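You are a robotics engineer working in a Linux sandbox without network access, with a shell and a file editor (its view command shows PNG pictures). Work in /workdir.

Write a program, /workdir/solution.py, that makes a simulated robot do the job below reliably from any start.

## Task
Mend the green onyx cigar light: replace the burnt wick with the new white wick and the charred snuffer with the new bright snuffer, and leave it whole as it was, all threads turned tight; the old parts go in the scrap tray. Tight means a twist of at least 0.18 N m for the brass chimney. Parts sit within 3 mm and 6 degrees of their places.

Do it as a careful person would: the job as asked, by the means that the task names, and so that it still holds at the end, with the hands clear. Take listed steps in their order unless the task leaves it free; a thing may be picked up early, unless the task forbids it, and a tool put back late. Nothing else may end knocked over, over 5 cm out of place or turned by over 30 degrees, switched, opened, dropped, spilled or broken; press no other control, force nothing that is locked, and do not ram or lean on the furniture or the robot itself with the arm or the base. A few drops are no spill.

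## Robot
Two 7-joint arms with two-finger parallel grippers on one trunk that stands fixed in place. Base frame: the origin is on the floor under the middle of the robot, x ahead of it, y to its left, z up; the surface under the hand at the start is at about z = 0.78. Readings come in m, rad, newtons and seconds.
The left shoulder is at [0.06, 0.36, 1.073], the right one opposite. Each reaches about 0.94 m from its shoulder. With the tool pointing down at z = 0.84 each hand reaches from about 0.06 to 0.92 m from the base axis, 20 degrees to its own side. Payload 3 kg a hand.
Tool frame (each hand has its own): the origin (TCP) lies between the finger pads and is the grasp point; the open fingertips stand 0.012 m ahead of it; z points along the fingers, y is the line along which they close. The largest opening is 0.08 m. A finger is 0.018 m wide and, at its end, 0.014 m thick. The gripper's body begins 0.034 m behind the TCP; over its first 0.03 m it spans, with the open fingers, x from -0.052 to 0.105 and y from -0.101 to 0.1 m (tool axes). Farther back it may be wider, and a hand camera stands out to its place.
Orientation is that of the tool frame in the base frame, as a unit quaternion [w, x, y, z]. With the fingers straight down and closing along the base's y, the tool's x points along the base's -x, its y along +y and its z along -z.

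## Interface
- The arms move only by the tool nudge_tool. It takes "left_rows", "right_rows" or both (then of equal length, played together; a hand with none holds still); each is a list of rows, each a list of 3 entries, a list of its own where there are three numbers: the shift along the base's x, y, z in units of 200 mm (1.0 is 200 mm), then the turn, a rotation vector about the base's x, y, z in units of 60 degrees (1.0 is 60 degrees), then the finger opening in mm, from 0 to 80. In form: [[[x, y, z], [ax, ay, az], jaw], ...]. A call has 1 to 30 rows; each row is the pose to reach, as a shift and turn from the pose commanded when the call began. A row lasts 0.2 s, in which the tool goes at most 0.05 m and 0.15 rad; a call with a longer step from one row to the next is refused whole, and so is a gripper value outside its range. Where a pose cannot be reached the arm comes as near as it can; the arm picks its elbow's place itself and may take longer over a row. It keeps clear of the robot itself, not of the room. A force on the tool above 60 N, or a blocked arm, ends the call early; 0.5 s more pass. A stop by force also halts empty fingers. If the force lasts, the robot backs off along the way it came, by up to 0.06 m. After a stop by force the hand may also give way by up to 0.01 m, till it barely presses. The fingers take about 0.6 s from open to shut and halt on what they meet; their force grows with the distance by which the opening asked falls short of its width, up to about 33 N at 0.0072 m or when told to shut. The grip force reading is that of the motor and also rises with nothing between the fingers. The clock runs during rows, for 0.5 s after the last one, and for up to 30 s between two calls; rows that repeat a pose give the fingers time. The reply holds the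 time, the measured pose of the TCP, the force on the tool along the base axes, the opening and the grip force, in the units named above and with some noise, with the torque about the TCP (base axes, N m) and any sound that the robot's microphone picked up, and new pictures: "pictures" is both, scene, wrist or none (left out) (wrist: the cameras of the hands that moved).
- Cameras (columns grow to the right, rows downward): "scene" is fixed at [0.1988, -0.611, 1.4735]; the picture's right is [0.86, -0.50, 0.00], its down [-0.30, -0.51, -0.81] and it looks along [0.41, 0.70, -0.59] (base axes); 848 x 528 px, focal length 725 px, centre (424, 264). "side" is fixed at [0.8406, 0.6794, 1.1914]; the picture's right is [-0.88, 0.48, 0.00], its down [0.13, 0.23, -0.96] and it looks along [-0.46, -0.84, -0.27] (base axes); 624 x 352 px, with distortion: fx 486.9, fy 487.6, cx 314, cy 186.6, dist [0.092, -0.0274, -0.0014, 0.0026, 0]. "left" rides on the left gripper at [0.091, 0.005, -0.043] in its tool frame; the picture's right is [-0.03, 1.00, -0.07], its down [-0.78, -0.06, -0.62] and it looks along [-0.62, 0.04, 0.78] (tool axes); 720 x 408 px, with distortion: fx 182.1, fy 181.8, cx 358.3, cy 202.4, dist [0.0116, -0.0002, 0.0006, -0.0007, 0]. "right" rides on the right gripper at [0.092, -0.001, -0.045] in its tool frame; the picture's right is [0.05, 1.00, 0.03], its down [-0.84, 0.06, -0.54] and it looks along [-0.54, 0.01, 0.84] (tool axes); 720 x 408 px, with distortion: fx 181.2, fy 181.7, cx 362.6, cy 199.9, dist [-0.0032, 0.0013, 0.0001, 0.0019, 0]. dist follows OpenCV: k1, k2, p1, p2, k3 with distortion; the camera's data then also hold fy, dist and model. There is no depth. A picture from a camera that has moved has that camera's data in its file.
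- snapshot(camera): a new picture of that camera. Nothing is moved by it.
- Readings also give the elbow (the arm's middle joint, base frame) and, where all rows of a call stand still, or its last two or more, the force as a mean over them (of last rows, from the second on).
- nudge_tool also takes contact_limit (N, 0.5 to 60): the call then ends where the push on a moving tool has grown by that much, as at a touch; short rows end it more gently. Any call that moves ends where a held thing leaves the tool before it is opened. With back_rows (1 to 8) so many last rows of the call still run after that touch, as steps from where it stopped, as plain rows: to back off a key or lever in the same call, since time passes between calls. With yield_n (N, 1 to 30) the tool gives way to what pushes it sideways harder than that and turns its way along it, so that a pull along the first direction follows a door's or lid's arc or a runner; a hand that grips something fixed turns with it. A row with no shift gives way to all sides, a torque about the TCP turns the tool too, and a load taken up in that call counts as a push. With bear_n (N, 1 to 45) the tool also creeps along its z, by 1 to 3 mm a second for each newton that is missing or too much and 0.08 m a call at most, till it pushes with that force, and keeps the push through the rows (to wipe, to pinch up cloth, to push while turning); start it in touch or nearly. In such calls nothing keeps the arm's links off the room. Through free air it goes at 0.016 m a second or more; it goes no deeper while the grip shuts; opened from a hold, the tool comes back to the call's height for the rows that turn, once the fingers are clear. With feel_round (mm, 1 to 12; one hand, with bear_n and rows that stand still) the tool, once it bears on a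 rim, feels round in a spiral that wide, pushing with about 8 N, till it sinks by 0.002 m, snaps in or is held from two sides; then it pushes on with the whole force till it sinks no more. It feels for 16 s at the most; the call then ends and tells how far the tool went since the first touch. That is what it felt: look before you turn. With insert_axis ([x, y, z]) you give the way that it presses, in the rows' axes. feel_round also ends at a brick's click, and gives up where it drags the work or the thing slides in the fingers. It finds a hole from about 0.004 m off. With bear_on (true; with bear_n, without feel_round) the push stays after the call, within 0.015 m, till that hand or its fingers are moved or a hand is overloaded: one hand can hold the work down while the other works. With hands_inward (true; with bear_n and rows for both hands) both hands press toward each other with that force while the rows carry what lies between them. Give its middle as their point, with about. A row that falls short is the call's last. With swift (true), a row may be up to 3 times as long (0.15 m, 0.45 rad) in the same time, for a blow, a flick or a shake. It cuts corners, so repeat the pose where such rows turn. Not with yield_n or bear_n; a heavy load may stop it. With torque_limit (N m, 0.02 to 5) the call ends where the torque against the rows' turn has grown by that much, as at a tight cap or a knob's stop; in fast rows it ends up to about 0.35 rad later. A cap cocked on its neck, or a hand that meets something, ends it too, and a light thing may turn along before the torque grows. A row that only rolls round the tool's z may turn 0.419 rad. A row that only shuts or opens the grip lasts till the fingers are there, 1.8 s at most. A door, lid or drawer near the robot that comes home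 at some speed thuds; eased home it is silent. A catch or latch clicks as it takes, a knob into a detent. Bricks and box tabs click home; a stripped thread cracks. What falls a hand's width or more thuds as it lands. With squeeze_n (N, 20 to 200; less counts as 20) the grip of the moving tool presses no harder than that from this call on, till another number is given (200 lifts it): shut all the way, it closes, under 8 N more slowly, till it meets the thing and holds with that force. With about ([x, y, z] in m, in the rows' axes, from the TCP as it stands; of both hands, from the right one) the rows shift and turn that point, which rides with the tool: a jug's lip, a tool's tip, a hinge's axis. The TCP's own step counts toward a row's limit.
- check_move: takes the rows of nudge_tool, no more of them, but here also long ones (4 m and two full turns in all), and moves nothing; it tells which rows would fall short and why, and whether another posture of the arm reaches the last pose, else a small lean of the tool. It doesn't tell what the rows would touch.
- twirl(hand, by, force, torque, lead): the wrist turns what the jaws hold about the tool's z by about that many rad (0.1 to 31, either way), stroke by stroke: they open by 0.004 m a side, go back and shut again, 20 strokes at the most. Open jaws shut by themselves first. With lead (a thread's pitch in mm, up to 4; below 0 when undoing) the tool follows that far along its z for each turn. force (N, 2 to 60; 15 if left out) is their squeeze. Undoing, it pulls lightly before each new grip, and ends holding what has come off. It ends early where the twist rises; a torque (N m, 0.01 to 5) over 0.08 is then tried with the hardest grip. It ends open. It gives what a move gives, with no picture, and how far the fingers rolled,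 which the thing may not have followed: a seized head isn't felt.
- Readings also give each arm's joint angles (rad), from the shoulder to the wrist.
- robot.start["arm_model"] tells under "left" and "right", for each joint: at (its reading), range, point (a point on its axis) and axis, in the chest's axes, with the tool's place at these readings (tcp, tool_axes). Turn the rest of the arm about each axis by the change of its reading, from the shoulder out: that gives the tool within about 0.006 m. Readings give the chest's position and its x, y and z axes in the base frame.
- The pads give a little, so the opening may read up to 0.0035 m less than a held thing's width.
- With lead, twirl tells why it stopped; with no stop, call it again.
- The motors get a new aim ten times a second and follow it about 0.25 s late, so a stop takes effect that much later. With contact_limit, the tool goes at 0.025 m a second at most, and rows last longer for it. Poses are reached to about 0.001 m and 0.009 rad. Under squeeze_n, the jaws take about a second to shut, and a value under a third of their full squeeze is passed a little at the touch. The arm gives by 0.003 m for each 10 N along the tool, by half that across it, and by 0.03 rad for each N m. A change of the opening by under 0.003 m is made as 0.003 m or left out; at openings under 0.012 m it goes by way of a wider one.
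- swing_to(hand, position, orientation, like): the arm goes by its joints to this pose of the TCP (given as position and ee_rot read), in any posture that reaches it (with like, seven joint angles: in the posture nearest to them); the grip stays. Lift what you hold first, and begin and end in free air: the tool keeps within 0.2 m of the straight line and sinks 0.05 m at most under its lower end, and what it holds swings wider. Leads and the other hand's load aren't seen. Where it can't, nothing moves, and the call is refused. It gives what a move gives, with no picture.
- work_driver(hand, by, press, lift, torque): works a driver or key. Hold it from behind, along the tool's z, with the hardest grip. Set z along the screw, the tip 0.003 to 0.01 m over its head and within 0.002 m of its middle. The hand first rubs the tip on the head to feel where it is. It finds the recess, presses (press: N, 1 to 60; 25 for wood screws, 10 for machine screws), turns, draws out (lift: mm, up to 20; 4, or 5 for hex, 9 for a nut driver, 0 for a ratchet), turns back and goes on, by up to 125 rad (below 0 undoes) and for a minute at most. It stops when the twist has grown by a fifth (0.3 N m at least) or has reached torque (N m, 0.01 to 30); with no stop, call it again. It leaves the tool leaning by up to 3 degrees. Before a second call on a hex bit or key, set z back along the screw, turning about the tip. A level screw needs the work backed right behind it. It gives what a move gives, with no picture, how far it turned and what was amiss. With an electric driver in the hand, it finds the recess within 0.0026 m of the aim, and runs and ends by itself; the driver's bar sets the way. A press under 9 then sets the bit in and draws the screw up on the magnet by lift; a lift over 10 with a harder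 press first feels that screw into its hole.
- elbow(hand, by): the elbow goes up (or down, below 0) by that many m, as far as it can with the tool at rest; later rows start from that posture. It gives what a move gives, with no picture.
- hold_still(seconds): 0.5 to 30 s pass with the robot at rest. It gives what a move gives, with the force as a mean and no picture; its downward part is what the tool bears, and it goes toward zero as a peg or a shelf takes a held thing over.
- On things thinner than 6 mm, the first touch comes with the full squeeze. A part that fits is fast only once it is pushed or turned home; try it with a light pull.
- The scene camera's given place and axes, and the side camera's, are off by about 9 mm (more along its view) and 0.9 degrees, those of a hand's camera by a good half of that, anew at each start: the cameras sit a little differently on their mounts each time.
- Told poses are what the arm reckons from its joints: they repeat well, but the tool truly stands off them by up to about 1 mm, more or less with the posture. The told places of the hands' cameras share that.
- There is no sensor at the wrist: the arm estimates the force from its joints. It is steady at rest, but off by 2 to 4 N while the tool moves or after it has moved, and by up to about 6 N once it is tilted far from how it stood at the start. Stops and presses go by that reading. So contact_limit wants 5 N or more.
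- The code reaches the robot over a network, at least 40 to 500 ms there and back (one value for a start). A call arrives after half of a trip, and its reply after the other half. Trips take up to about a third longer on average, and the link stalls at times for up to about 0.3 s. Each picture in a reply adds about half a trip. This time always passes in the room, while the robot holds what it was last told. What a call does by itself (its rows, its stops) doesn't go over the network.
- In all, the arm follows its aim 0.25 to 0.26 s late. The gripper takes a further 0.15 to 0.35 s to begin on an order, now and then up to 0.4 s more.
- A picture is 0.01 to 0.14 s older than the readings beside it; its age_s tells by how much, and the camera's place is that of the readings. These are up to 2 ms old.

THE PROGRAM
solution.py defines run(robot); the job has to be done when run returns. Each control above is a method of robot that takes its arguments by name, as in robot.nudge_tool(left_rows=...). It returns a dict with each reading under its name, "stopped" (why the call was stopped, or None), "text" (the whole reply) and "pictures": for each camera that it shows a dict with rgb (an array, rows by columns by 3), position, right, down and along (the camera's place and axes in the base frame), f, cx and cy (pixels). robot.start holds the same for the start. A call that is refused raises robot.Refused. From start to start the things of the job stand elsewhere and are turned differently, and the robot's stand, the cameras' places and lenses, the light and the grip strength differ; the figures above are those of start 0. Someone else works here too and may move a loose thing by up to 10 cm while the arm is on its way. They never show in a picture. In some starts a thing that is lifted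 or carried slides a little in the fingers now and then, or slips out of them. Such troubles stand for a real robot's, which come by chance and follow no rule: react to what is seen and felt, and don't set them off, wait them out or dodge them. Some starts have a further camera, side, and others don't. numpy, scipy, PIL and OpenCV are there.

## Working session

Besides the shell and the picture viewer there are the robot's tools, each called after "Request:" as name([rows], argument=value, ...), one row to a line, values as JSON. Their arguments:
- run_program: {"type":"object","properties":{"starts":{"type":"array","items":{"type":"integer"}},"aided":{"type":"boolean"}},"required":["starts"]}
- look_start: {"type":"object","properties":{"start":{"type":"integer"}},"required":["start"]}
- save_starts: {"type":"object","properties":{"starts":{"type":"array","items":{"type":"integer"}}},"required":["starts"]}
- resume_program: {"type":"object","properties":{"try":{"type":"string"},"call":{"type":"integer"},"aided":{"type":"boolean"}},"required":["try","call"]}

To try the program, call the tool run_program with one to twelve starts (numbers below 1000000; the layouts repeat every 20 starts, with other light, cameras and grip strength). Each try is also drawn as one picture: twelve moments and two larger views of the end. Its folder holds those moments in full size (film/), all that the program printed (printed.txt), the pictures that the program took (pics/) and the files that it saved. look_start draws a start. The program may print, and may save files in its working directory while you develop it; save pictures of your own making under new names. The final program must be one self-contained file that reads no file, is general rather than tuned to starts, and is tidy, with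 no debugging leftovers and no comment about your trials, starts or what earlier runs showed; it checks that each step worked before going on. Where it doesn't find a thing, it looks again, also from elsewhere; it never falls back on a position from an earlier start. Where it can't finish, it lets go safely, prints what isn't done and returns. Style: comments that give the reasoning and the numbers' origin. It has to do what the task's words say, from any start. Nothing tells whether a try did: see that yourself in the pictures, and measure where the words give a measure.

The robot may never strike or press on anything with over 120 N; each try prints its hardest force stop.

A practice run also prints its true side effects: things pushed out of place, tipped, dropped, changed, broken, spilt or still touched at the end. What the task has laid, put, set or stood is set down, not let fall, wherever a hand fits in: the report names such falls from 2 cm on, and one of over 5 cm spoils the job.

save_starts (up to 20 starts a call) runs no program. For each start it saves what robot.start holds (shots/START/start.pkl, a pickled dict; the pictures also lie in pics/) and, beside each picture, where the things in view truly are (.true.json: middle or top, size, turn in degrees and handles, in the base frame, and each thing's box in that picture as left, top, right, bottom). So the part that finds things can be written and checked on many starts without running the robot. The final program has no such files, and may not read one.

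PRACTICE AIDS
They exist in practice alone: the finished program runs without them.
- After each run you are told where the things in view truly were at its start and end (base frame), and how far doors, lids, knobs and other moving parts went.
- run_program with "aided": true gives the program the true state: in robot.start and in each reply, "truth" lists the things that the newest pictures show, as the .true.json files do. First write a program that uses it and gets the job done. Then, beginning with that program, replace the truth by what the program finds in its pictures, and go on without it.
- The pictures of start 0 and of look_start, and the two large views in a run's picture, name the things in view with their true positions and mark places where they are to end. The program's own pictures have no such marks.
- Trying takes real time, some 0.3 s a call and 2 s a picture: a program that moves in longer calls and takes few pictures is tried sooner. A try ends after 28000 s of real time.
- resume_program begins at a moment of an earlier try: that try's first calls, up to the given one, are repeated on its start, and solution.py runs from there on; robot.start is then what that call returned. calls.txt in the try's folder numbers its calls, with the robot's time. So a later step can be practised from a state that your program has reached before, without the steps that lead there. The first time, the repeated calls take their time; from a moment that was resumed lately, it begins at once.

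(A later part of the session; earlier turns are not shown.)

```bash
cd /workdir; cat src/40_cameras.py src/45_fitting.py src/47_search.py
```

```text
# ----------------------------------------------------------------- cameras

class View:
    """One picture with its camera. A hand's view also knows the gripper in it."""

    def __init__(self, picture, mount=None, screens=()):
        self.rgb = np.ascontiguousarray(picture["rgb"], np.uint8)
        u, _, vt = np.linalg.svd(np.array([picture[key] for key in ("right", "down", "along")]).T)
        self.told = Pose(picture["position"], u @ vt)
        self.pose = self.told * (mount or Pose())
        self.focal = np.array([picture["f"], picture.get("fy", picture["f"])], float)
        self.centre = np.array([picture["cx"], picture["cy"]], float)
        self.distortion = np.array(picture.get("dist", np.zeros(5)), float)
        self.screens = list(screens)

    def project(self, points):
        """Pixels of points; far outside the picture where the lens model ends."""
        local = self.pose.inner(points)
        depth = np.maximum(local[..., 2], 1e-4)
        x, y = local[..., 0] / depth, local[..., 1] / depth
        k1, k2, p1, p2, k3 = self.distortion
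        r2 = x * x + y * y
        gain = 1 + r2 * (k1 + r2 * (k2 + r2 * k3))
        pixels = np.stack([x * gain + 2 * p1 * x * y + p2 * (r2 + 2 * x * x),
                           y * gain + 2 * p2 * x * y + p1 * (r2 + 2 * y * y)], -1)
        # Beyond 58 degrees off the axis the polynomial may fold back.
        return np.where(r2[..., None] < 2.6, pixels * self.focal + self.centre, -1000)

    def shows(self, pixels):
        return ((pixels > 2) & (pixels < np.array(self.rgb.shape[1::-1]) - 3)).all(-1)

    @staticmethod
    def read(image, pixels):
        """An image's values at a table of pixels; 0 outside."""
        return cv2.remap(image, pixels.astype(np.float32), None, cv2.INTER_LINEAR)

    @cached_property
    def gradients(self):
        """The colour gradient's products xx, yy and xy at each pixel.

        The root of the brightness makes edges in shadow count as well.
        """
        image = cv2.GaussianBlur(np.sqrt(self.rgb.astype(np.float32) + 10), None, 0.6)
        gx, gy = (cv2.Scharr(image, -1, *order) / 32 for order in ((1, 0), (0, 1)))
        return np.dstack([(gx * gx).sum(2), (gy * gy).sum(2), (gx * gy).sum(2)])

    @cached_property
    def grain(self):
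        """The gradient that noise and plain textures reach; an edge has more."""
        return max(2.5 * float(np.sqrt(np.median(self.gradients[::3, ::3, :2].sum(2)))), 0.2)

    @cached_property
    def bearings(self):
        """Cosine and sine of twice the edge's angle, fading out where there is no edge.

        Compared with an expected edge this gives 1 on a match and 0 on average
        in clutter, however strong.
        """
        xx, yy, xy = cv2.split(cv2.GaussianBlur(self.gradients, None, 0.6))
        return np.dstack([xx - yy, 2 * xy]) / (xx + yy + self.grain ** 2)[..., None]

    @cached_property
    def green(self):
        """Felt: hues from 90 to 185 degrees leave room for any colour cast."""
        hsv = cv2.cvtColor(cv2.blur(self.rgb, (3, 3)), cv2.COLOR_RGB2HSV)
        return cv2.inRange(hsv, (45, 35, 20), (92, 255, 255)) // 255


def level_grid(centre, half, step):
    """A square table of points on the level plane through centre."""
    offsets = np.arange(-half, half, step)
    return centre + grid(offsets, offsets, [0.0]).reshape(len(offsets), -1, 3)


def disc(radius):
    return cv2.getStructuringElement(cv2.MORPH_ELLIPSE, (2 * int(radius) + 1,) * 2)


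def find_mount(views, centre):
    """How a hand's camera truly sits against its told place, from its own pictures.

    Two lines of sight to one spot must meet. The spots are matched in pictures
    redrawn as from above, where wood grain looks alike from all sides.
    """
    sift = cv2.SIFT_create(2500, contrastThreshold=0.012, enable_precise_upscale=True)
    plane = level_grid(centre, 0.33, MM)
    spots = []
    for view in views:
        pixels = view.project(plane)
        above = view.read(cv2.cvtColor(view.rgb, cv2.COLOR_RGB2GRAY), pixels)
        keys, marks = sift.detectAndCompute(
            above, cv2.erode(view.shows(pixels).astype("u1"), np.ones((15, 15))))
        if len(keys) > 10:
            points = plane[0, 0] + MM * np.array([(key.pt[1], key.pt[0], 0) for key in keys])
            spots.append((view.told, unit(view.pose.inner(points)), marks))
    pairs = [(a.p, a.R, rays_a[best.queryIdx], b.p, b.R, rays_b[best.trainIdx])
             for (a, rays_a, marks_a), (b, rays_b, marks_b) in itertools.combinations(spots, 2)
             for best, second in cv2.BFMatcher().knnMatch(marks_a, marks_b, k=2)
             if best.distance < 0.75 * second.distance]
    if len(pairs) < 60:
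        raise Trouble("the hand's pictures have too little in common")
    pa, Ra, ray_a, pb, Rb, ray_b = map(np.array, zip(*pairs))

    def misses(x):
        """The angle by which each pair of lines misses."""
        a = np.einsum("nij,nj->ni", Ra, ray_a @ turn(x[3:]).T)
        b = np.einsum("nij,nj->ni", Rb, ray_b @ turn(x[3:]).T)
        base = pb - pa + (Rb - Ra) @ x[:3]
        return (np.cross(a, b) * base).sum(1) / np.sqrt(
            (np.cross(a, base) ** 2 + np.cross(b, base) ** 2).sum(1) + 1e-12)

    x = np.zeros(6)
    for gate, noise in ((0.08, 0.01), (0.02, 0.003), (0.008, 0.0015)):     # false matches drop out
        good = abs(misses(x)) < gate
        x = least_squares(lambda x: misses(x)[good], x, loss="cauchy", f_scale=noise).x
    log("mount", len(pairs), good.sum(), x[:3] / MM, x[3:] / DEG, np.median(abs(misses(x)[good])) * 1000)  # DEV
    return Pose(x[:3], turn(x[3:]))


def find_felt(views):
    """Roughly, the board's pose and scale, from its green felt.

    Its height is the one at which the views agree best on where the green is.
    """
    def votes(z, step):
        plane = level_grid(np.array([0.6, 0, z]), 0.55, step)     # all that the arms reach
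        pixels = [view.project(plane) for view in views]
        return (plane, sum(view.read(view.green, p).astype(int) for view, p in zip(views, pixels)),
                sum(view.shows(p) for view, p in zip(views, pixels)))

    def felt(green, shown, step):
        """The largest green patch; pieces that a thing on the board parts count as one."""
        mask = cv2.morphologyEx(((green >= 2) & (2 * green > shown)).astype("u1"),
                                cv2.MORPH_OPEN, disc(0.012 / step))
        labels = cv2.connectedComponents(cv2.dilate(mask, disc(0.06 / step)))[1]
        return mask & (labels == np.bincount(labels.ravel(), mask.ravel()).argmax())

    def agreement(z):
        _, green, shown = votes(z, 0.008)
        near = cv2.dilate(felt(green, shown, 0.008), disc(10)) > 0
        return (green * (green - 1))[near].sum() / ((green * (shown - 1))[near].sum() + 500)

    plane, green, shown = votes(max(np.arange(0.6, 0.95, 0.006), key=agreement), 0.003)
    points = plane[felt(green, shown, 0.003) > 0]
    if len(points) * 0.003 ** 2 < 0.02:     # m2: a quarter of the felt
        raise Trouble("the green board is not in sight")
    corners = cv2.boxPoints(cv2.minAreaRect(points[:, :2].astype(np.float32)))
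    long_side = max(corners[1] - corners[0], corners[2] - corners[1], key=np.linalg.norm)
    scale = float(np.linalg.norm(long_side)) / FELT_LENGTH
    if not 0.8 < scale / MM < 1.2:          # a wrong height would show as a wrong size
        raise Trouble("the green patch does not have the board's size")
    yaw = np.arctan2(long_side[1], long_side[0]) % np.pi - np.pi / 2
    return Pose((*corners.mean(0), points[0, 2]), turn(yaw * Z)), scale


# ------------------------------------------------- fitting shapes to edges

def seen_edges(things, view, screens):
    """The things' edges that a view shows: points, pixels, normals in the picture, weights.

    An edge counts by the length that it shows, and little unless it is an
    outline: brass against brass is faint.
    """
    eye, found = view.pose.p, []
    for thing in things:
        others = [other for other in things if other is not thing]
        points, ways = thing.edges(eye, [*view.screens, *screens, *others])
        weights = (np.linalg.norm(np.cross(ways, unit(points - eye)), axis=1)
                   * np.where(thing.hides(points, 2 * points - eye), 0.25, 1))
        found.append((points, ways, weights))
    points, ways, weights = map(np.concatenate, zip(*found))
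    pixels = view.project(points)
    normals = unit(view.project(points + 1e-4 * ways) - pixels)[:, ::-1] * (1, -1)
    shown = view.shows(pixels)
    return points[shown], pixels[shown], normals[shown], weights[shown]


def doubled(normals):
    return np.stack([normals[:, 0] ** 2 - normals[:, 1] ** 2, 2 * normals.prod(1)], -1)


def match(things, views, screens=()):
    """How well the views bear the things' edges out: about 0 by chance, 1 at best."""
    total, count = 0, 10      # a few edges prove little
    for view in views:
        _, pixels, normals, weights = seen_edges(things, view, screens)
        if len(pixels):
            total += weights @ (view.read(view.bearings, pixels[None])[0] * doubled(normals)).sum(1)
            count += weights.sum()
    return float(total / count)


def nearest_edges(view, pixels, normals, window):
    """How far along each normal the picture has an edge, and how sure that is (0 to 1)."""
    offsets = np.arange(-np.ceil(2.5 * window), np.ceil(2.5 * window) + 0.1, 0.5)
    xx, yy, xy = cv2.split(view.read(view.gradients, pixels[:, None]
                                     + offsets[:, None] * normals[:, None]))
    cosine, sine = doubled(normals).T[..., None]
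    strength = cv2.blur((xx - yy) * cosine + 2 * xy * sine - 0.4 * (xx + yy), (3, 1))
    before, here, after = strength[:, :-2], strength[:, 1:-1], strength[:, 2:]
    peaks = (here > before) & (here >= after) & (here > 0)
    found = offsets[1:-1] + 0.25 * (after - before) / np.where(peaks, 2 * here - before - after, np.inf)
    weights = peaks * here / (abs(here) + view.grain ** 2) * np.exp(-0.5 * (found / window) ** 2)
    total = weights.sum(1)
    return (weights * found).sum(1) / (total + 1e-9), total / (total + 0.4)


def fit(things, views, screens, reach, shift, rotation=(0, 0, 0), growth=0.0):
    """Copies of the things, moved as one till their edges lie on those in the views.

    Edges are first sought within reach (m), then ever more narrowly. shift (m),
    rotation (rad) and growth say how far each is expected to be off; 0 holds it.
    """
    spread = np.array([*np.broadcast_to(shift, 3), *rotation, growth])
    moved = np.zeros(7)
    for stage in range(9):
        centre = np.vstack([thing.cloud() for thing in things]).mean(0)
        matrix, vector = np.eye(7), -moved
        for view in views:
            points, pixels, normals, weights = seen_edges(things, view, screens)
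            if not len(points):
                continue
            # Pixels that each edge moves for a shift of its point along x, y and z.
            slopes = ((view.project(points[:, None] + 1e-4 * np.eye(3)) - pixels[:, None])
                      * normals[:, None]).sum(2).clip(-1, 1) / 1e-4
            pixels_per_m = np.median(np.linalg.norm(slopes, axis=1))
            noise = np.hypot(0.7, 0.3 * MM * pixels_per_m)      # of the picture and of the shape
            window = max(noise, reach * 0.65 ** stage * pixels_per_m)
            offsets, sure = nearest_edges(view, pixels, normals, window)
            arms = points - centre
            rows = np.c_[slopes, np.cross(arms, slopes), (arms * slopes).sum(1)] * spread
            weighted = rows.T * sure * weights / (4 * noise ** 2)   # some 4 neighbours err alike
            matrix, vector = matrix + weighted @ rows, vector + weighted @ offsets
        step = np.linalg.solve(matrix, vector)
        moved = moved + step
        step = step * spread
        R, gain = turn(step[3:6]), 1 + step[6]
        things = [thing.at(Pose(centre + step[:3] + gain * R @ (thing.pose.p - centre),
                                R @ thing.pose.R), gain * thing.scale) for thing in things]
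    return things


# --------------------------------------------------------------- searching

def best_shift(variants, views, reach, step):
    """Of all variants of a thing and all level shifts within reach, the best match."""
    shifts = level_grid(np.zeros(3), reach, step).reshape(-1, 3)
    scores = []
    for thing in variants:
        total, count = np.zeros(len(shifts)), 10
        for view in views:
            points, _, normals, weights = (a[::2] for a in seen_edges([thing], view, ()))
            if len(points):
                bearings = view.read(view.bearings, view.project(points + shifts[:, None]))
                total += bearings.reshape(len(shifts), -1) @ (weights[:, None] * doubled(normals)).ravel()
                count += weights.sum()
        scores.append(total / count)
    variant, shift = np.unravel_index(np.argmax(scores), np.shape(scores))
    return variants[variant].at(variants[variant].pose + shifts[shift])


def peaks(scores, spacing, count):
    """Indices of the highest local peaks of a table."""
    rows, columns = np.nonzero((scores == cv2.dilate(scores, disc(spacing))) & (scores > 0))
    return sorted(zip(rows, columns), key=lambda index: -scores[index])[:count]


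def in_most_views(views, plane, measure):
    """A measure of the pictures redrawn on a plane, as reached in most views of each spot."""
    values = []
    for view in views:
        pixels = view.project(plane)
        picture = cv2.remap(view.rgb, pixels.astype(np.float32), None, cv2.INTER_LINEAR,
                            borderMode=cv2.BORDER_REPLICATE)
        values.append(np.where(view.shows(pixels), measure(picture), np.inf))
    values = np.sort(values, 0)
    count = np.isfinite(values).sum(0)
    return np.where(count >= 2, np.take_along_axis(values, count[None] // 3, 0)[0], 0).astype("f4")


def work_area(bench, step):
    """Spots on the board and the table, and which lie near enough to hold a thing."""
    plane = level_grid(bench.board.pose.p, 0.4, step)
    plane[..., 2] = bench.floor(plane)
    # Things start up to 7 cm beside the board and may be moved by 10 more.
    return plane, (abs(bench.board.inner(plane)[..., :2]) < BOARD_HALF + 170).all(-1)


def find_tray(bench, views):
    """The tray, sought by its rim round the greyest patches on and off the board; its match."""
    def greyness(rgb):
        return np.maximum(0, 100 - cv2.cvtColor(rgb, cv2.COLOR_RGB2HSV)[..., 1].astype(float))

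    plane, near = work_area(bench, 0.005)
    on_board = (abs(bench.board.inner(plane)[..., :2]) < BOARD_HALF).all(-1)
    grey = in_most_views(views, plane + 0.01 * Z, greyness)
    screens, found = bench.things(bench.tray), []
    # Walls and floor are grey too, so off the board only a patch of the tray's size counts.
    for index in (peaks(cv2.blur(grey * on_board, (17, 17)), 10, 2)
                  + peaks(blobs(grey, 10) * near * ~on_board, 10, 3)):
        variants = [bench.tray.at(Pose(plane[index], turn(yaw * DEG * Z)), bench.board.scale)
                    for yaw in range(0, 180, 5)]
        tray = fit([best_shift(variants, views, 0.03, 0.003)], views, screens,
                   0.005, (0.01, 0.01, 0.0001), (0, 0, 0.1))
        found.append((tray[0], match(tray, views, screens)))
    return max(found, key=lambda pair: pair[1], default=(None, 0))


def tone_step(part, views):
    """By how much the part's middle has more of its tone than the ground round it."""
    steps = []
    for view in views:
        sight = unit(part.middle - view.pose.p)
        ring = np.array([turn(sight * angle * DEG) @ unit(np.cross(sight, X))
                         for angle in range(0, 360, 20)]) * part.scale
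        pixels = view.project(part.middle + [0.6 * part.grip_radius * ring,
                                             (part.lathe.radius + 9) * ring])
        if view.shows(pixels).all():
            inner, outer = np.median(np.log(view.read(view.rgb, pixels) + 15.0) @ part.tone, 1)
            steps.append(inner - outer)
    return float(np.median(steps)) if steps else 0.0


def neck_is_open(lighter, views):
    """Whether the neck's hole shows: it has under a third of the brass's brightness."""
    ring = np.array([heading(angle) for angle in np.arange(0, 360, 15) * DEG])
    shares = []
    for view in views:
        pixels = view.project(lighter.outer([radius * ring + NECK_TOP * Z for radius in (3, 9.3)]))
        hole, rim = np.median(view.read(view.rgb, pixels)[..., 0], 1) + 1.0
        shares.append(hole / rim)
    return np.mean(shares) < 0.5


def beading(chimney, views):
    """How rough the chimney looks 6 to 15 mm over its foot: beads make it 3 times as rough."""
    total = 0
    for view in views:
        facing = np.arctan2(*chimney.inner(view.pose.p)[1::-1])
        arc = np.array([14 * heading(facing + angle * DEG) for angle in range(-50, 51, 5)])
        pixels = view.project(chimney.outer(arc + np.arange(6, 16)[:, None, None] * Z))
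        band = np.sqrt(view.read(view.rgb, pixels) + 10.0)
        total += np.linalg.norm(band[2:] - band[:-2], axis=2).mean()
    return total


def likeness(bench, part, views):
    """The match of a part's edges, raised or lowered by up to 0.25 for its tone."""
    return match([part], views, bench.things(part)) + 0.25 * np.tanh(tone_step(part, views) / 0.5)


def settle(bench, part, views):
    """A loose part fitted to the views, and its likeness."""
    tipping = 0.1 if np.sin(part.pose.tilt) > 0.2 else 0.01       # what stands, stands straight
    part = fit([part], views, bench.things(part), 0.002,
               (0.005, 0.005, 0.001), (tipping, tipping, 0.2))[0]
    return part, likeness(bench, part, views)


def try_rest(bench, part, spot, tilt, views):
    """The part as it best rests with this tilt near a spot, and its likeness."""
    # Headings so close that the part's ends move by under 6 mm from one to the next.
    headings = np.arange(0, 360, 600 // part.lathe.top) * DEG if np.sin(tilt) > 0.1 else [0.0]
    variants = [part.resting(spot, tilt, azimuth) for azimuth in headings]
    return settle(bench, best_shift(variants, views, 0.011, 0.002), views)


def blobs(table, radius):
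    """How much a table falls off to all sides of each cell; ridges and steps give nothing."""
    smooth = cv2.GaussianBlur(table, None, 0.7 * radius)
    xx, yy, xy = (cv2.Sobel(smooth, -1, *order) for order in ((2, 0), (0, 2), (1, 1)))
    return -(xx + yy) / 2 - np.hypot((xx - yy) / 2, xy)


def find_part(bench, part, views, count=5):
    """Likely places of a loose part with their likenesses, the best first.

    Its shape is tried, in all ways that it can rest, where a blob at its height
    stands out from the ground in most views, by the part's tone or by any.
    """
    def tone(rgb):
        return cv2.morphologyEx((np.log(rgb + 15.0) @ part.tone).astype("f4"),
                                cv2.MORPH_TOPHAT, disc(12))

    def contrast(rgb):
        ground = cv2.medianBlur(rgb, 35)        # 7 cm: twice the widest part
        return np.linalg.norm(np.sqrt(rgb + 10.0) - np.sqrt(ground + 10.0), axis=2)

    step = 0.002
    plane, near = work_area(bench, step)
    found = []
    for tilt in np.array(part.rests) * DEG:
        lift = part.resting(np.zeros(3), tilt).middle
        spots = []
        for cue in (tone, contrast):
            table = blobs(in_most_views(views, plane + lift, cue), part.lathe.radius * MM / step)
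            tops = np.array([plane[index] for index in peaks(table * near, 5, 60)]).reshape(-1, 3)
            covered = np.any([thing.hides(tops + lift, plane[0, 0] + 100 * Z)
                              for thing in bench.things(part)], 0)
            spots += [spot for spot in tops[~covered][:count]
                      if all(np.linalg.norm(spot - other) > 0.006 for other in spots)]
        found += [try_rest(bench, part, spot, tilt, views) for spot in spots]
    return sorted(found, key=lambda pair: -pair[1])
```

```bash
cd /workdir; cat src/50_hands.py src/60_planning.py
```

```text
# ------------------------------------------------------------------- hands

class Rig:
    """The robot, its newest readings and its two hands."""

    def __init__(self, robot):
        self.robot, self.readings, self.sounds = robot, dict(robot.start), ""
        self.right, self.left = Hand(self, "right"), Hand(self, "left")
        self.right.other, self.left.other = self.left, self.right
        self.hands = (self.right, self.left)

    def call(self, control, **arguments):
        try:
            reply = getattr(self.robot, control)(**arguments)
        except self.robot.Refused as refusal:
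            raise Refusal(f"{control} was refused: {refusal}") from refusal
        self.readings.update(reply)
        self.sounds += str(reply.get("heard") or "")
        if "left the tool" in (reply.get("stopped") or ""):
            raise Dropped("the part left the fingers")
        return reply

    def move(self, paths, **options):
        """Moves the hands along their equally long paths; ends at the first stop."""
        paths = {hand: [hand.pose, *path] for hand, path in paths.items()}
        count = min(map(len, paths.values())) - 1
        for first in range(0, count, 30):       # a call takes 30 rows
            rows = {f"{hand.name}_rows": [hand.row(path[first], pose)
                                          for pose in path[first + 1:first + 31]]
                    for hand, path in paths.items()}
            reply = self.call("nudge_tool", **rows, **options)
            if reply["stopped"]:
                break
            if "out of reach" in reply["text"]:
                raise Refusal("the arm fell short")
        return reply

    def push(self, ways, sound):
        """Has each hand push its way, ever harder, till a sound is heard; tells whether it was.

        The arms are springs, so a force is set by aiming that much farther. It
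        rises to 50 N: fits take up to 42, and the arm stops itself at 60.
        """
        idle = {hand: (hand.pose, hand.reading("contact_force")) for hand in ways}

        def aim_at(force):
            missing = {hand: force * way + hand.reading("contact_force") - idle[hand][1]
                       for hand, way in ways.items()}
            return self.move({hand: [hand.pose + Hand.GIVE * missing[hand]] for hand in ways})

        try:
            for force in range(6, 64, 3):
                reply = aim_at(min(force, 50))
                log("push", *[f"{(h.pose.p - idle[h][0].p) / MM} {h.reading('contact_force') - idle[h][1]}" for h in ways])  # DEV
                if sound in str(reply.get("heard")):
                    return True
                if reply["stopped"] or any(np.linalg.norm(hand.pose.p - idle[hand][0].p) > 0.008
                                           for hand in ways):
                    break
            return False
        finally:
            for _ in range(3):
                aim_at(0)

    def picture(self, camera):
        return self.call("snapshot", camera=camera)["pictures"][camera]


class Hand:
    GIVE = 0.3 * MM     # for each newton
    SLIDE = 0.017       # m: the most that a held part can slide, from a snuffer's rim to its knob

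    def __init__(self, rig, name):
        self.rig, self.name, self.other = rig, name, None
        self.side = 1 if name == "left" else -1
        start = rig.readings
        self.arm = Arm(start["arm_model"][name],
                       Pose(start["chest position"], np.array(start["chest axes"]).T))
        self.eye = self.pose.inverse() * View(start["pictures"][name]).told
        self.mount = None       # its camera's true seat, once found
        self.jaw = self.gap     # the opening that is asked for
        self.load = None        # the held part, with its pose in the tool frame
        self.load_gap = 0.0     # the opening at which it was taken
        # In front of its shoulder the hand is out of the other's way.
        self.rest = Pose(self.arm.shoulder + (0.28, 0.04 * self.side, 0.05), tool_down(np.pi))
        self.aim = self.rest    # where it last travelled to
        self.mishaps = []       # aims that ended in trouble; a new try prefers others

    def reading(self, key):
        return np.array(self.rig.readings[f"{self.name}_{key}"], float)

    @property
    def pose(self):
        return Pose(self.reading("position"),
                    Rotation.from_quat(np.roll(self.reading("ee_rot"), -1)).as_matrix())

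    @property
    def gap(self):
        return float(self.reading("finger_gap"))

    @property
    def joints(self):
        return self.reading("joint angles")

    def body(self):
        return gripper(self.pose, self.gap)

    def cloud(self):
        """Points on the hand and the forearm."""
        return np.vstack([self.body().cloud(), self.arm.cloud(self.joints)])

    def mishaps_near(self, pose):
        """How often things have gone wrong with the hand above or at much this pose."""
        return sum(np.linalg.norm((pose.p - bad.p)[:2]) < 0.04
                   and np.linalg.norm(turn_vector(pose.R @ bad.R.T)) < 25 * DEG
                   for bad in self.mishaps)

    def row(self, start, pose):
        return [((pose.p - start.p) / 0.2).tolist(),
                (turn_vector(pose.R @ start.R.T) / (60 * DEG)).tolist(),
                float(np.clip(self.jaw / MM, 0, 80))]

    def move(self, path, **options):
        return self.rig.move({self: path}, **options)

    def go(self, pose, step=0.04):
        """Straight to a pose through free air."""
        self.cross(between(self.pose, pose, step))

    def cross(self, path):
        stop = self.move(path + path[-1:])["stopped"]       # one more row lets the arm catch up
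        if stop:
            raise Trouble(f"the {self.name} hand was stopped on its way: {stop}")

    def feel(self, pose, slow=0.008):
        """Toward a pose till something is touched; returns how far (m) it fell short.

        A stop comes 0.25 s late, so the last stretch goes at 7 mm a second,
        which adds some 6 N to the 5 N that the arm can tell from its friction.
        That friction can pass for a touch too, but not twice in one place.
        """
        way = unit(pose.p - self.pose.p)
        near = pose + -min(slow, np.linalg.norm(pose.p - self.pose.p)) * way
        path = between(self.pose, near, 0.005) + between(near, pose, 0.0014)
        last = np.inf
        while True:
            stopped = self.move(path, contact_limit=5)["stopped"]
            short = float((pose.p - self.pose.p) @ way)
            if not stopped or short > last - 0.0015:
                return short
            path, last = between(self.pose, pose, 0.0014), short

    def roll(self, angle, rise=0.0, step=0.4, **options):
        """Rolls the tool about its own z, by step a row; tells whether it was stopped."""
        start, count = self.pose, int(abs(angle) / step) + 1
        return bool(self.move([Pose(start.p + t * rise * Z, start.R @ turn(t * angle * Z))
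                               for t in np.arange(1, count + 1) / count], **options)["stopped"])

    @property
    def wrist(self):
        """How far the tool is rolled from the middle of the last joint's range."""
        return self.joints[6] - (self.arm.low[6] + self.arm.high[6]) / 2

    def set_jaw(self, gap, squeeze=200):
        self.jaw = gap
        self.move([self.pose], squeeze_n=squeeze)

    def held(self):
        return self.load.at(self.pose * self.load.pose)

    def look(self):
        screens = [self.body()] + ([self.held()] if self.load else [])
        return View(self.rig.picture(self.name), self.mount, screens)


class Space:
    """What one hand has to keep clear of, and the ways through it."""

    CLUTTER_HEIGHT = 0.19   # m: swabs and tools stand up to this high beside and behind the board
    MARGINS = np.array([1] * 6 + [5] * 7)   # mm, for the fingers and for the rest of the hand

    def __init__(self, bench, hand, *but, others=None, shared=False):
        """All things but those named count, and the other arm unless others take its place.

        In a shared space both hands work together, so each wrist keeps to its own side.
        """
        self.bench, self.hand, self.shared = bench, hand, shared
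        others = [hand.other] if others is None else others
        self.points = np.vstack([thing.cloud() for thing in bench.things(*but) + others])

    def room(self, pose, gap):
        """The mm that the hand has to spare at this pose, up to 20."""
        boxes = gripper_boxes(round(gap / MM))
        corners = pose.outer(boxes.corners * MM)
        over_floor = (corners[..., 2] - self.bench.floor(corners)).min(1) / MM - self.MARGINS
        if over_floor[:6].min() < -0.3:     # the fingertips have to go all but down to the floor
            return over_floor.min()
        local = pose.inner(self.points) / MM
        near = local[(abs(local - (28, 0, -110)) < (105, 127, 145)).all(1)]
        return min(20, over_floor[6:].min(), (boxes.distances(near) - self.MARGINS).min())

    def exposure(self, pose, posture):
        """A cost for reaching low beside or behind the board, where unseen things stand.

        It grows steeply once the free strip round the board is crossed: some
        4 cm at its ends and 14 cm behind it. Brushes and cloths may lie in that
        strip too, but they end under 15 mm above the board.
        """
        board, points = self.bench.board, gripper_boxes(0).cloud[::7]
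        body = pose.outer(points[points[:, 2] <= -34] * MM)
        x, y, z = board.inner(np.vstack([body, self.hand.arm.cloud(posture)])).T
        behind, beside = x - BOARD_HALF[0], abs(y) - BOARD_HALF[1]
        under = self.CLUTTER_HEIGHT / board.scale - z
        off_board = np.minimum(np.maximum(behind, beside), under)
        in_clutter = np.minimum(np.maximum(behind - 140, np.minimum(beside - 40, x)), under - 20)
        in_litter = np.minimum(off_board, 15 - z)
        return sum((depths.max(initial=0) / tolerance) ** 2
                   for depths, tolerance in ((off_board, 70), (in_clutter, 15), (in_litter, 6)))

    def costs(self, poses, gaps, spare=0):
        """How awkward each pose is; inf where it touches something or is out of reach."""
        rooms = np.array(list(map(self.room, poses, np.broadcast_to(gaps, len(poses)))))
        costs = np.full(len(poses), np.inf)
        sides = np.array([-self.hand.side * unit(pose.axis[:2])[1] for pose in poses])
        free = np.flatnonzero((rooms > spare) & ((sides > 0.35) | (not self.shared)))
        if len(free):
            postures, strains = self.hand.arm.postures([poses[i] for i in free])
            for i, posture, strain in zip(free, postures, strains):
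                if self.links_clear(posture):
                    costs[i] = (strain + 6 / (rooms[i] + 1) + self.exposure(poses[i], posture)
                                + 2 * self.hand.mishaps_near(poses[i]))
        return costs

    def links_clear(self, posture):
        links = self.hand.arm.links(posture)
        return (links[:, 2].min() - self.bench.board.pose.p[2] > Arm.LINK_RADIUS
                and np.linalg.norm(self.points - links[:, None], axis=2).min() > Arm.LINK_RADIUS)

    def is_free(self, path):
        """Whether the hand and its load, even if that slides down, keep 6 mm off all things."""
        gap, load = max(self.hand.gap, self.hand.jaw), self.hand.load
        if load:
            cloud = load.cloud() / MM
            bounds = Boxes(np.c_[cloud.min(0), cloud.max(0)])
            if any(bounds.distances(pose.inner(self.points) / MM)[0] < 6
                   or load.at(pose * load.pose).underside < self.bench.floor(pose.p) + 6 * MM
                   for pose in [pose + -Hand.SLIDE * Z for pose in path] + path):
                return False
        return all(self.room(pose, gap) > 6 for pose in path)

    def route(self, goal, slack):
        """The lowest way up, across and down that is free: what slips out falls least.

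        The arm may end with slack more strain than in its easiest posture there.
        """
        start, arm, now = self.hand.pose, self.hand.arm, self.hand.joints
        (easiest,), (strain,) = arm.postures([goal])
        exposure = max(self.exposure(start, now), self.exposure(goal, easiest)) + 0.7
        for rise in (0, 0.02, 0.04, 0.06, 0.09, 0.12, 0.16, 0.2, 0.25):
            level = min(start.p[2], goal.p[2]) + rise
            a, b = (pose + max(0, level - pose.p[2]) * Z for pose in (start, goal))
            for whole_turns in (0, 1, -1):
                path = between(start, a) + between(a, b, 0.04, whole_turns) + between(b, goal)
                postures = arm.follow(now, path)
                if (postures and arm.strain(postures[-1]) < strain + slack
                        and max(map(self.exposure, path, postures)) < exposure
                        and self.is_free([a] + between(a, b, 0.01, whole_turns))
                        and all(map(self.links_clear, postures))):
                    return path
        return None

    def unwind(self):
        """Swings the arm into its easiest posture; high up, as a swing may sag by 5 cm."""
        hand = self.hand
        log("swing")  # DEV
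        level = self.bench.board.pose.p[2] + self.CLUTTER_HEIGHT + 0.1
        with contextlib.suppress(Refusal):
            hand.go(hand.pose + max(0, level - hand.pose.p[2]) * Z)
        hand.rig.call("swing_to", hand=hand.name, position=hand.rest.p.tolist(),
                      orientation=np.roll(Rotation.from_matrix(hand.rest.R).as_quat(), 1).tolist(),
                      like=hand.arm.postures([hand.rest])[0][0].tolist())

    def travel(self, *goals):
        """Takes the hand through free air to the first goal that it has a way to; returns it."""
        hand = self.hand
        if abs(hand.joints[2]) > 0.6:       # the elbow has drifted down to one side
            with contextlib.suppress(Refusal):
                hand.rig.call("elbow", hand=hand.name, by=0.2)
        for unwound in (False, True):
            for slack, hand.aim in itertools.product((0.8, 3), goals):
                path = self.route(hand.aim, slack)
                if path:
                    hand.cross(path)
                    return hand.aim
            if not unwound:
                self.unwind()
        raise Trouble(f"the {hand.name} hand found no way")


# ---------------------------------------------------------------- planning

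ROLLS = np.arange(0, 360, 15) * DEG
# Angles between the hand and a part's axis. Above 0 the camera is on the low
# side of an upright part, which runs out of room sooner.
PITCHES = (0, 20, -20, 35, -35, 55, -55, 65, -70, 75, -80, -90, -97)
FINGERTIP, HALF_PAD = 0.012, 0.009


class Grip:
    """A way to hold a part: the tool's pose in the part's frame, the width there, a cost."""

    def __init__(self, pose, width, cost, play=0.01, least=None):
        self.pose, self.width, self.cost, self.opening = pose, width, cost, width + play
        self.least = least or width - 0.0035    # the pads give by that much

    def around(self, place):
        """Tool poses for the part in this place; it is round, so any side will do."""
        return [place * Pose(R=turn(roll * Z)) * self.pose for roll in ROLLS]


def side_grips(part, pitches=PITCHES, height=None):
    """Grips across a part's axis.

    The pads' lowest corner is at the part's grip height. They reach up to 6 mm
    past its axis, but stay 1.3 mm short of a floor that it may lie on.
    """
    grips = []
    for pitch in np.array(pitches) * DEG:
        sine, cosine = abs(np.sin(pitch)), abs(np.cos(pitch))
        past = np.clip(part.lathe.radius * part.scale - 1.3 * MM - HALF_PAD * cosine, 0, 6 * MM * sine)
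        tip = (((height or part.grip_height) * part.scale + HALF_PAD * sine) * Z
               - past * np.sign(pitch) * X)
        R = tool_down(0, pitch)
        grips.append(Grip(Pose(tip - FINGERTIP * R[:, 2], R), 2 * part.grip_radius * part.scale,
                          2 * abs(pitch)))
    return grips


def knob_grips(snuffer, firm):
    """Grips for pulling at a snuffer; its body tapers, so they take its knob.

    The firm ones come from the side and reach past the knob till it lies at
    the pads' rear edge, which bites and holds some 40 percent more.
    """
    grips = []
    for pitch in np.array((-70, 70, -80) if firm else (0, 12, -12, 22, -22)) * DEG:
        R = tool_down(0, pitch)
        knob = np.array((5.5 * np.sign(pitch), 0, -6) if firm else (0, 0, 6.5)) * MM
        grips.append(Grip(Pose(KNOB_HEIGHT * snuffer.scale * Z - R @ knob, R),
                          2 * KNOB_RADIUS * snuffer.scale, 2 * abs(pitch)))
    return grips


def squeezed(part):
    """A part, given in the tool frame, once the pads have set it straight between them."""
    foot, axis = part.pose.p, part.pose.axis
    if abs(axis[1]) > 0.9:      # held by its ends
        height, straight, side = part.lathe.top * part.scale / 2, np.sign(axis[1]) * Y, X
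    else:
        height, straight, side = -foot @ axis, unit(axis * (1, 0, 1)), Y
    return part.at(Pose((foot + height * axis) * (1, 0, 1) - height * straight,
                        np.c_[np.cross(side, straight), side, straight]))


def cheapest(space, poses, gaps, extra=0.0):
    """The least cost among the poses, then the best few of them, if any can be taken.

    Of equals, the one with the least turning comes first.
    """
    now = space.hand.pose.R
    costs = (space.costs(poses, gaps) + extra
             + [0.1 * np.linalg.norm(turn_vector(pose.R @ now.T)) for pose in poses])
    least = costs.min(initial=np.inf)
    return least, [poses[i] for i in np.argsort(costs)[:8] if costs[i] < least + 3]


def plan_put(space, grip, goals):
    """The cheapest tool poses that bring a held part to one of the (cost, pose) goals."""
    return cheapest(space, [pose for _, goal in goals for pose in grip.around(goal)],
                    grip.opening, np.repeat([cost for cost, _ in goals], len(ROLLS)))


def plan_pick(space, part, grips, put_cost):
    """The cost, tool pose and grip that are best for taking a part and then putting it."""
    best = np.inf, None, None
    for grip in grips:
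        if grip.cost + 0.6 < best[0]:       # even the easiest two poses cost 0.6
            cost, poses = cheapest(space, grip.around(part.pose), grip.opening, grip.cost)
            if cost < best[0]:
                cost += put_cost(grip)
            if cost < best[0]:
                best = cost, poses[0], grip
    return best


def plan_pinch(space, part):
    """Like plan_pick, but with any hold at all, to lift a part out of a tight spot.

    It may be taken far from its middle, from end to end, or askew: the closing
    pads turn it.
    """
    cloud = part.cloud()
    # The pads' lowest corner reaches 8 mm under its middle, but stays 2 mm off the floor.
    low = max(part.middle[2] - 8 * MM, space.bench.floor(part.middle) + 2 * MM)
    poses, widths, costs = [], [], []
    for azimuth, lean, aside in itertools.product(
            ROLLS + np.arctan2(*part.pose.axis[1::-1]), np.arange(-45, 37, 9) * DEG,
            np.arange(-0.4, 0.41, 0.1) * part.lathe.top * part.scale):
        R = tool_down(azimuth, lean)
        skew = np.arcsin(min(abs(part.pose.axis @ R[:, 1]), 1)) / DEG
        corner = np.array([*part.middle[:2], low]) + aside * heading(azimuth)
        pose = Pose(corner - R @ (HALF_PAD * np.sign(lean), 0, FINGERTIP), R)
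        pose = pose + np.sign(lean) * (1 - abs(lean) / (45 * DEG)) * HALF_PAD * heading(azimuth)
        x, _, z = pose.inner(part.outer(np.arange(part.lathe.top)[:, None] * Z)).T
        # At least 5 mm of the part's axis have to lie between the pads.
        if np.count_nonzero((abs(x) < HALF_PAD - 3 * MM) & (z < FINGERTIP - 2 * MM)) >= 5:
            x, y, _ = pose.inner(cloud).T
            across = y[abs(x) < HALF_PAD + 0.015 * abs(np.sin(lean)) + 4 * MM]
            if np.ptp(across) < 0.07 and not 50 < skew < 85:
                poses.append(pose + R[:, 1] * (across.min() + across.max()) / 2)
                widths.append(np.ptp(across))
                costs.append(2 * abs(lean) + abs(aside) / 0.004 + widths[-1] / 0.02 + (skew / 35) ** 2)
    for play in (0.01, 0.005):
        cost, best = cheapest(space, poses, np.array(widths) + play, costs)
        if best:
            width = widths[poses.index(best[0])]
            return cost, best[0], Grip(part.pose.inverse() * best[0], width, 0, play, 2 * MM)
    return np.inf, None, None


def plan_pull(bench, hand, part, grips, put_cost):
    """Like plan_pick, with a pose for the other hand low on the chimney under the part.

    Should that hand slide, its fingers come to bear on the tank's shoulder.
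    """
    chimney = bench.chimney
    jump = 0.02 * Z     # the arm springs up by this much when the snuffer lets go
    holding = side_grips(chimney, (40, 48, -60, -70, -80, -90), height=1.5)
    holds, gap = [pose for grip in holding for pose in grip.around(chimney.pose)], holding[0].opening
    costs = Space(bench, hand.other, chimney, others=[part.at(part.pose + jump)],
                  shared=True).costs(holds, gap)
    best = np.inf, None, None, None
    for i in np.argsort(costs)[:20]:
        if costs[i] + 2 < best[0]:
            space = Space(bench, hand, part, others=[gripper(holds[i], gap)], shared=True)
            cost, pose, grip = plan_pick(space, part, grips, put_cost)
            if cost + costs[i] < best[0]:
                best = cost + costs[i], pose, grip, holds[i]
    return best


def distances_to_things(bench, spots, *but):
    """How far each spot is, seen from above, from whatever stands on the board."""
    points = np.vstack([thing.cloud() for thing in bench.things(*but)] + bench.felt)
    return cKDTree(points[:, :2]).query(np.asarray(spots)[..., :2])[0]


def parking_spots(bench, part):
    """Free spots on the felt with their costs: roomy, not far, and apart from each other."""
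    spots = bench.board.outer(grid(np.arange(-70, 71, 10), np.arange(-170, 171, 10), [0]))
    room = distances_to_things(bench, spots, part)
    way = np.linalg.norm(spots - bench.lighter.pose.p, axis=1)
    costs = 100 * np.maximum(0.045 - room, 0) + 8 * abs(way - 0.11)
    chosen = []
    for i in np.argsort(costs):
        if (room[i] > 0.024 and bench.floor(spots[i]) < spots[i, 2] + 2 * MM
                and all(np.linalg.norm(spots[i] - spot) > 0.04 for _, spot in chosen)):
            chosen.append((costs[i], spots[i]))
    return chosen[:5]


def parking_goals(bench, part, tilts=None):
    """Places where a part can wait: standing if it can be, but a wick lying."""
    tilts = tilts or ((90, 75, 105) if part.lathe is WICK else part.rests)
    return [(cost + abs(tilt - tilts[0]) ** 0.5 / 2, part.resting(spot, tilt * DEG, azimuth).pose)
            for cost, spot in parking_spots(bench, part) for tilt in tilts
            for azimuth in (ROLLS[::3] if tilt else [0])]


def staging_goals(bench, part, hand, goals):
    """Parking places, each dearer by what it then costs to take the part on to its goals."""
    space, places = Space(bench, hand, part, others=[]), goals(bench, part)
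    grips, put_cost = side_grips(part), lru_cache(lambda grip: plan_put(space, grip, places)[0])
    return [(cost + min(plan_pick(space, part.at(pose), grips, put_cost)[0], 30), pose)
            for cost, pose in parking_goals(bench, part)]


def seat_goals(bench, part):
    return [(0.0, bench.seated(part).pose)]


def tray_goals(bench, part):
    """Free places toward either end of the tray; a snuffer had better stand.

    A wick is let go with its tail on the floor and its middle 1 cm above it.
    """
    tray = bench.tray
    tilts = (0, 56) if part.lathe is SNUFFER else (70,)
    choices = [part.resting(tray.outer((0, y, TRAY_FLOOR)), tilt * DEG, tray.pose.yaw + azimuth)
               for y in (-24, 24) for tilt in tilts for azimuth in (ROLLS[::3] if tilt else [0])]
    rooms = distances_to_things(bench, [choice.cloud() for choice in choices], part).min(1)
    return [(0.01 / room + 2 * (choice.pose.tilt - tilts[0] * DEG), choice.pose)
            for choice, room in zip(choices, rooms) if room > 0.005]


def aimed(hand, R, target, height, steepen=0.0):
    """The tool pose with axes R, this high over target, whose camera looks at it."""
    sight, eye = R @ hand.eye.axis - steepen * Z, R @ hand.eye.p
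    return Pose(target - eye + sight * (height + eye[2]) / sight[2], R)


def viewpoints(space, part, slant):
    """Tool poses for two close, unhidden looks at a part from well different sides, if any.

    An upright hand looks down at 55 degrees; slant makes its look that much flatter.
    """
    bench, hand = space.bench, space.hand
    target = np.array([*part.middle[:2], max(part.middle[2], part.top - 0.015)])
    choices = list(itertools.product(ROLLS[::2], (0, 20 * DEG, -20 * DEG), (0.045, 0.08, 0.12)))
    poses = [aimed(hand, tool_down(azimuth, slant + lean), target, part.top - target[2] + height)
             for azimuth, lean, height in choices]
    eyes = np.array([pose.outer(hand.eye.p) for pose in poses])
    probes = part.cloud()[::8] + 0.002 * Z
    hidden = [np.any([thing.hides(probes, eye) for thing in bench.things(part)], 0).mean()
              for eye in eyes]
    costs = (space.costs(poses, 0.08, spare=6) + 8 * np.array(hidden)
             + [2 * abs(lean) + 25 * height for _, lean, height in choices])
    sights, chosen, now = unit(target - eyes), [], hand.pose
    for _ in range(2):
        i = np.argmin(costs + [0.3 * np.linalg.norm(turn_vector(pose.R @ now.R.T)) for pose in poses])
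        if not np.isfinite(costs[i]):
            return []
        now = poses[i]
        chosen.append(now)
        costs = costs + 8 * np.maximum(0.8 - np.linalg.norm(sights - sights[i], axis=1), 0)
    return chosen
```

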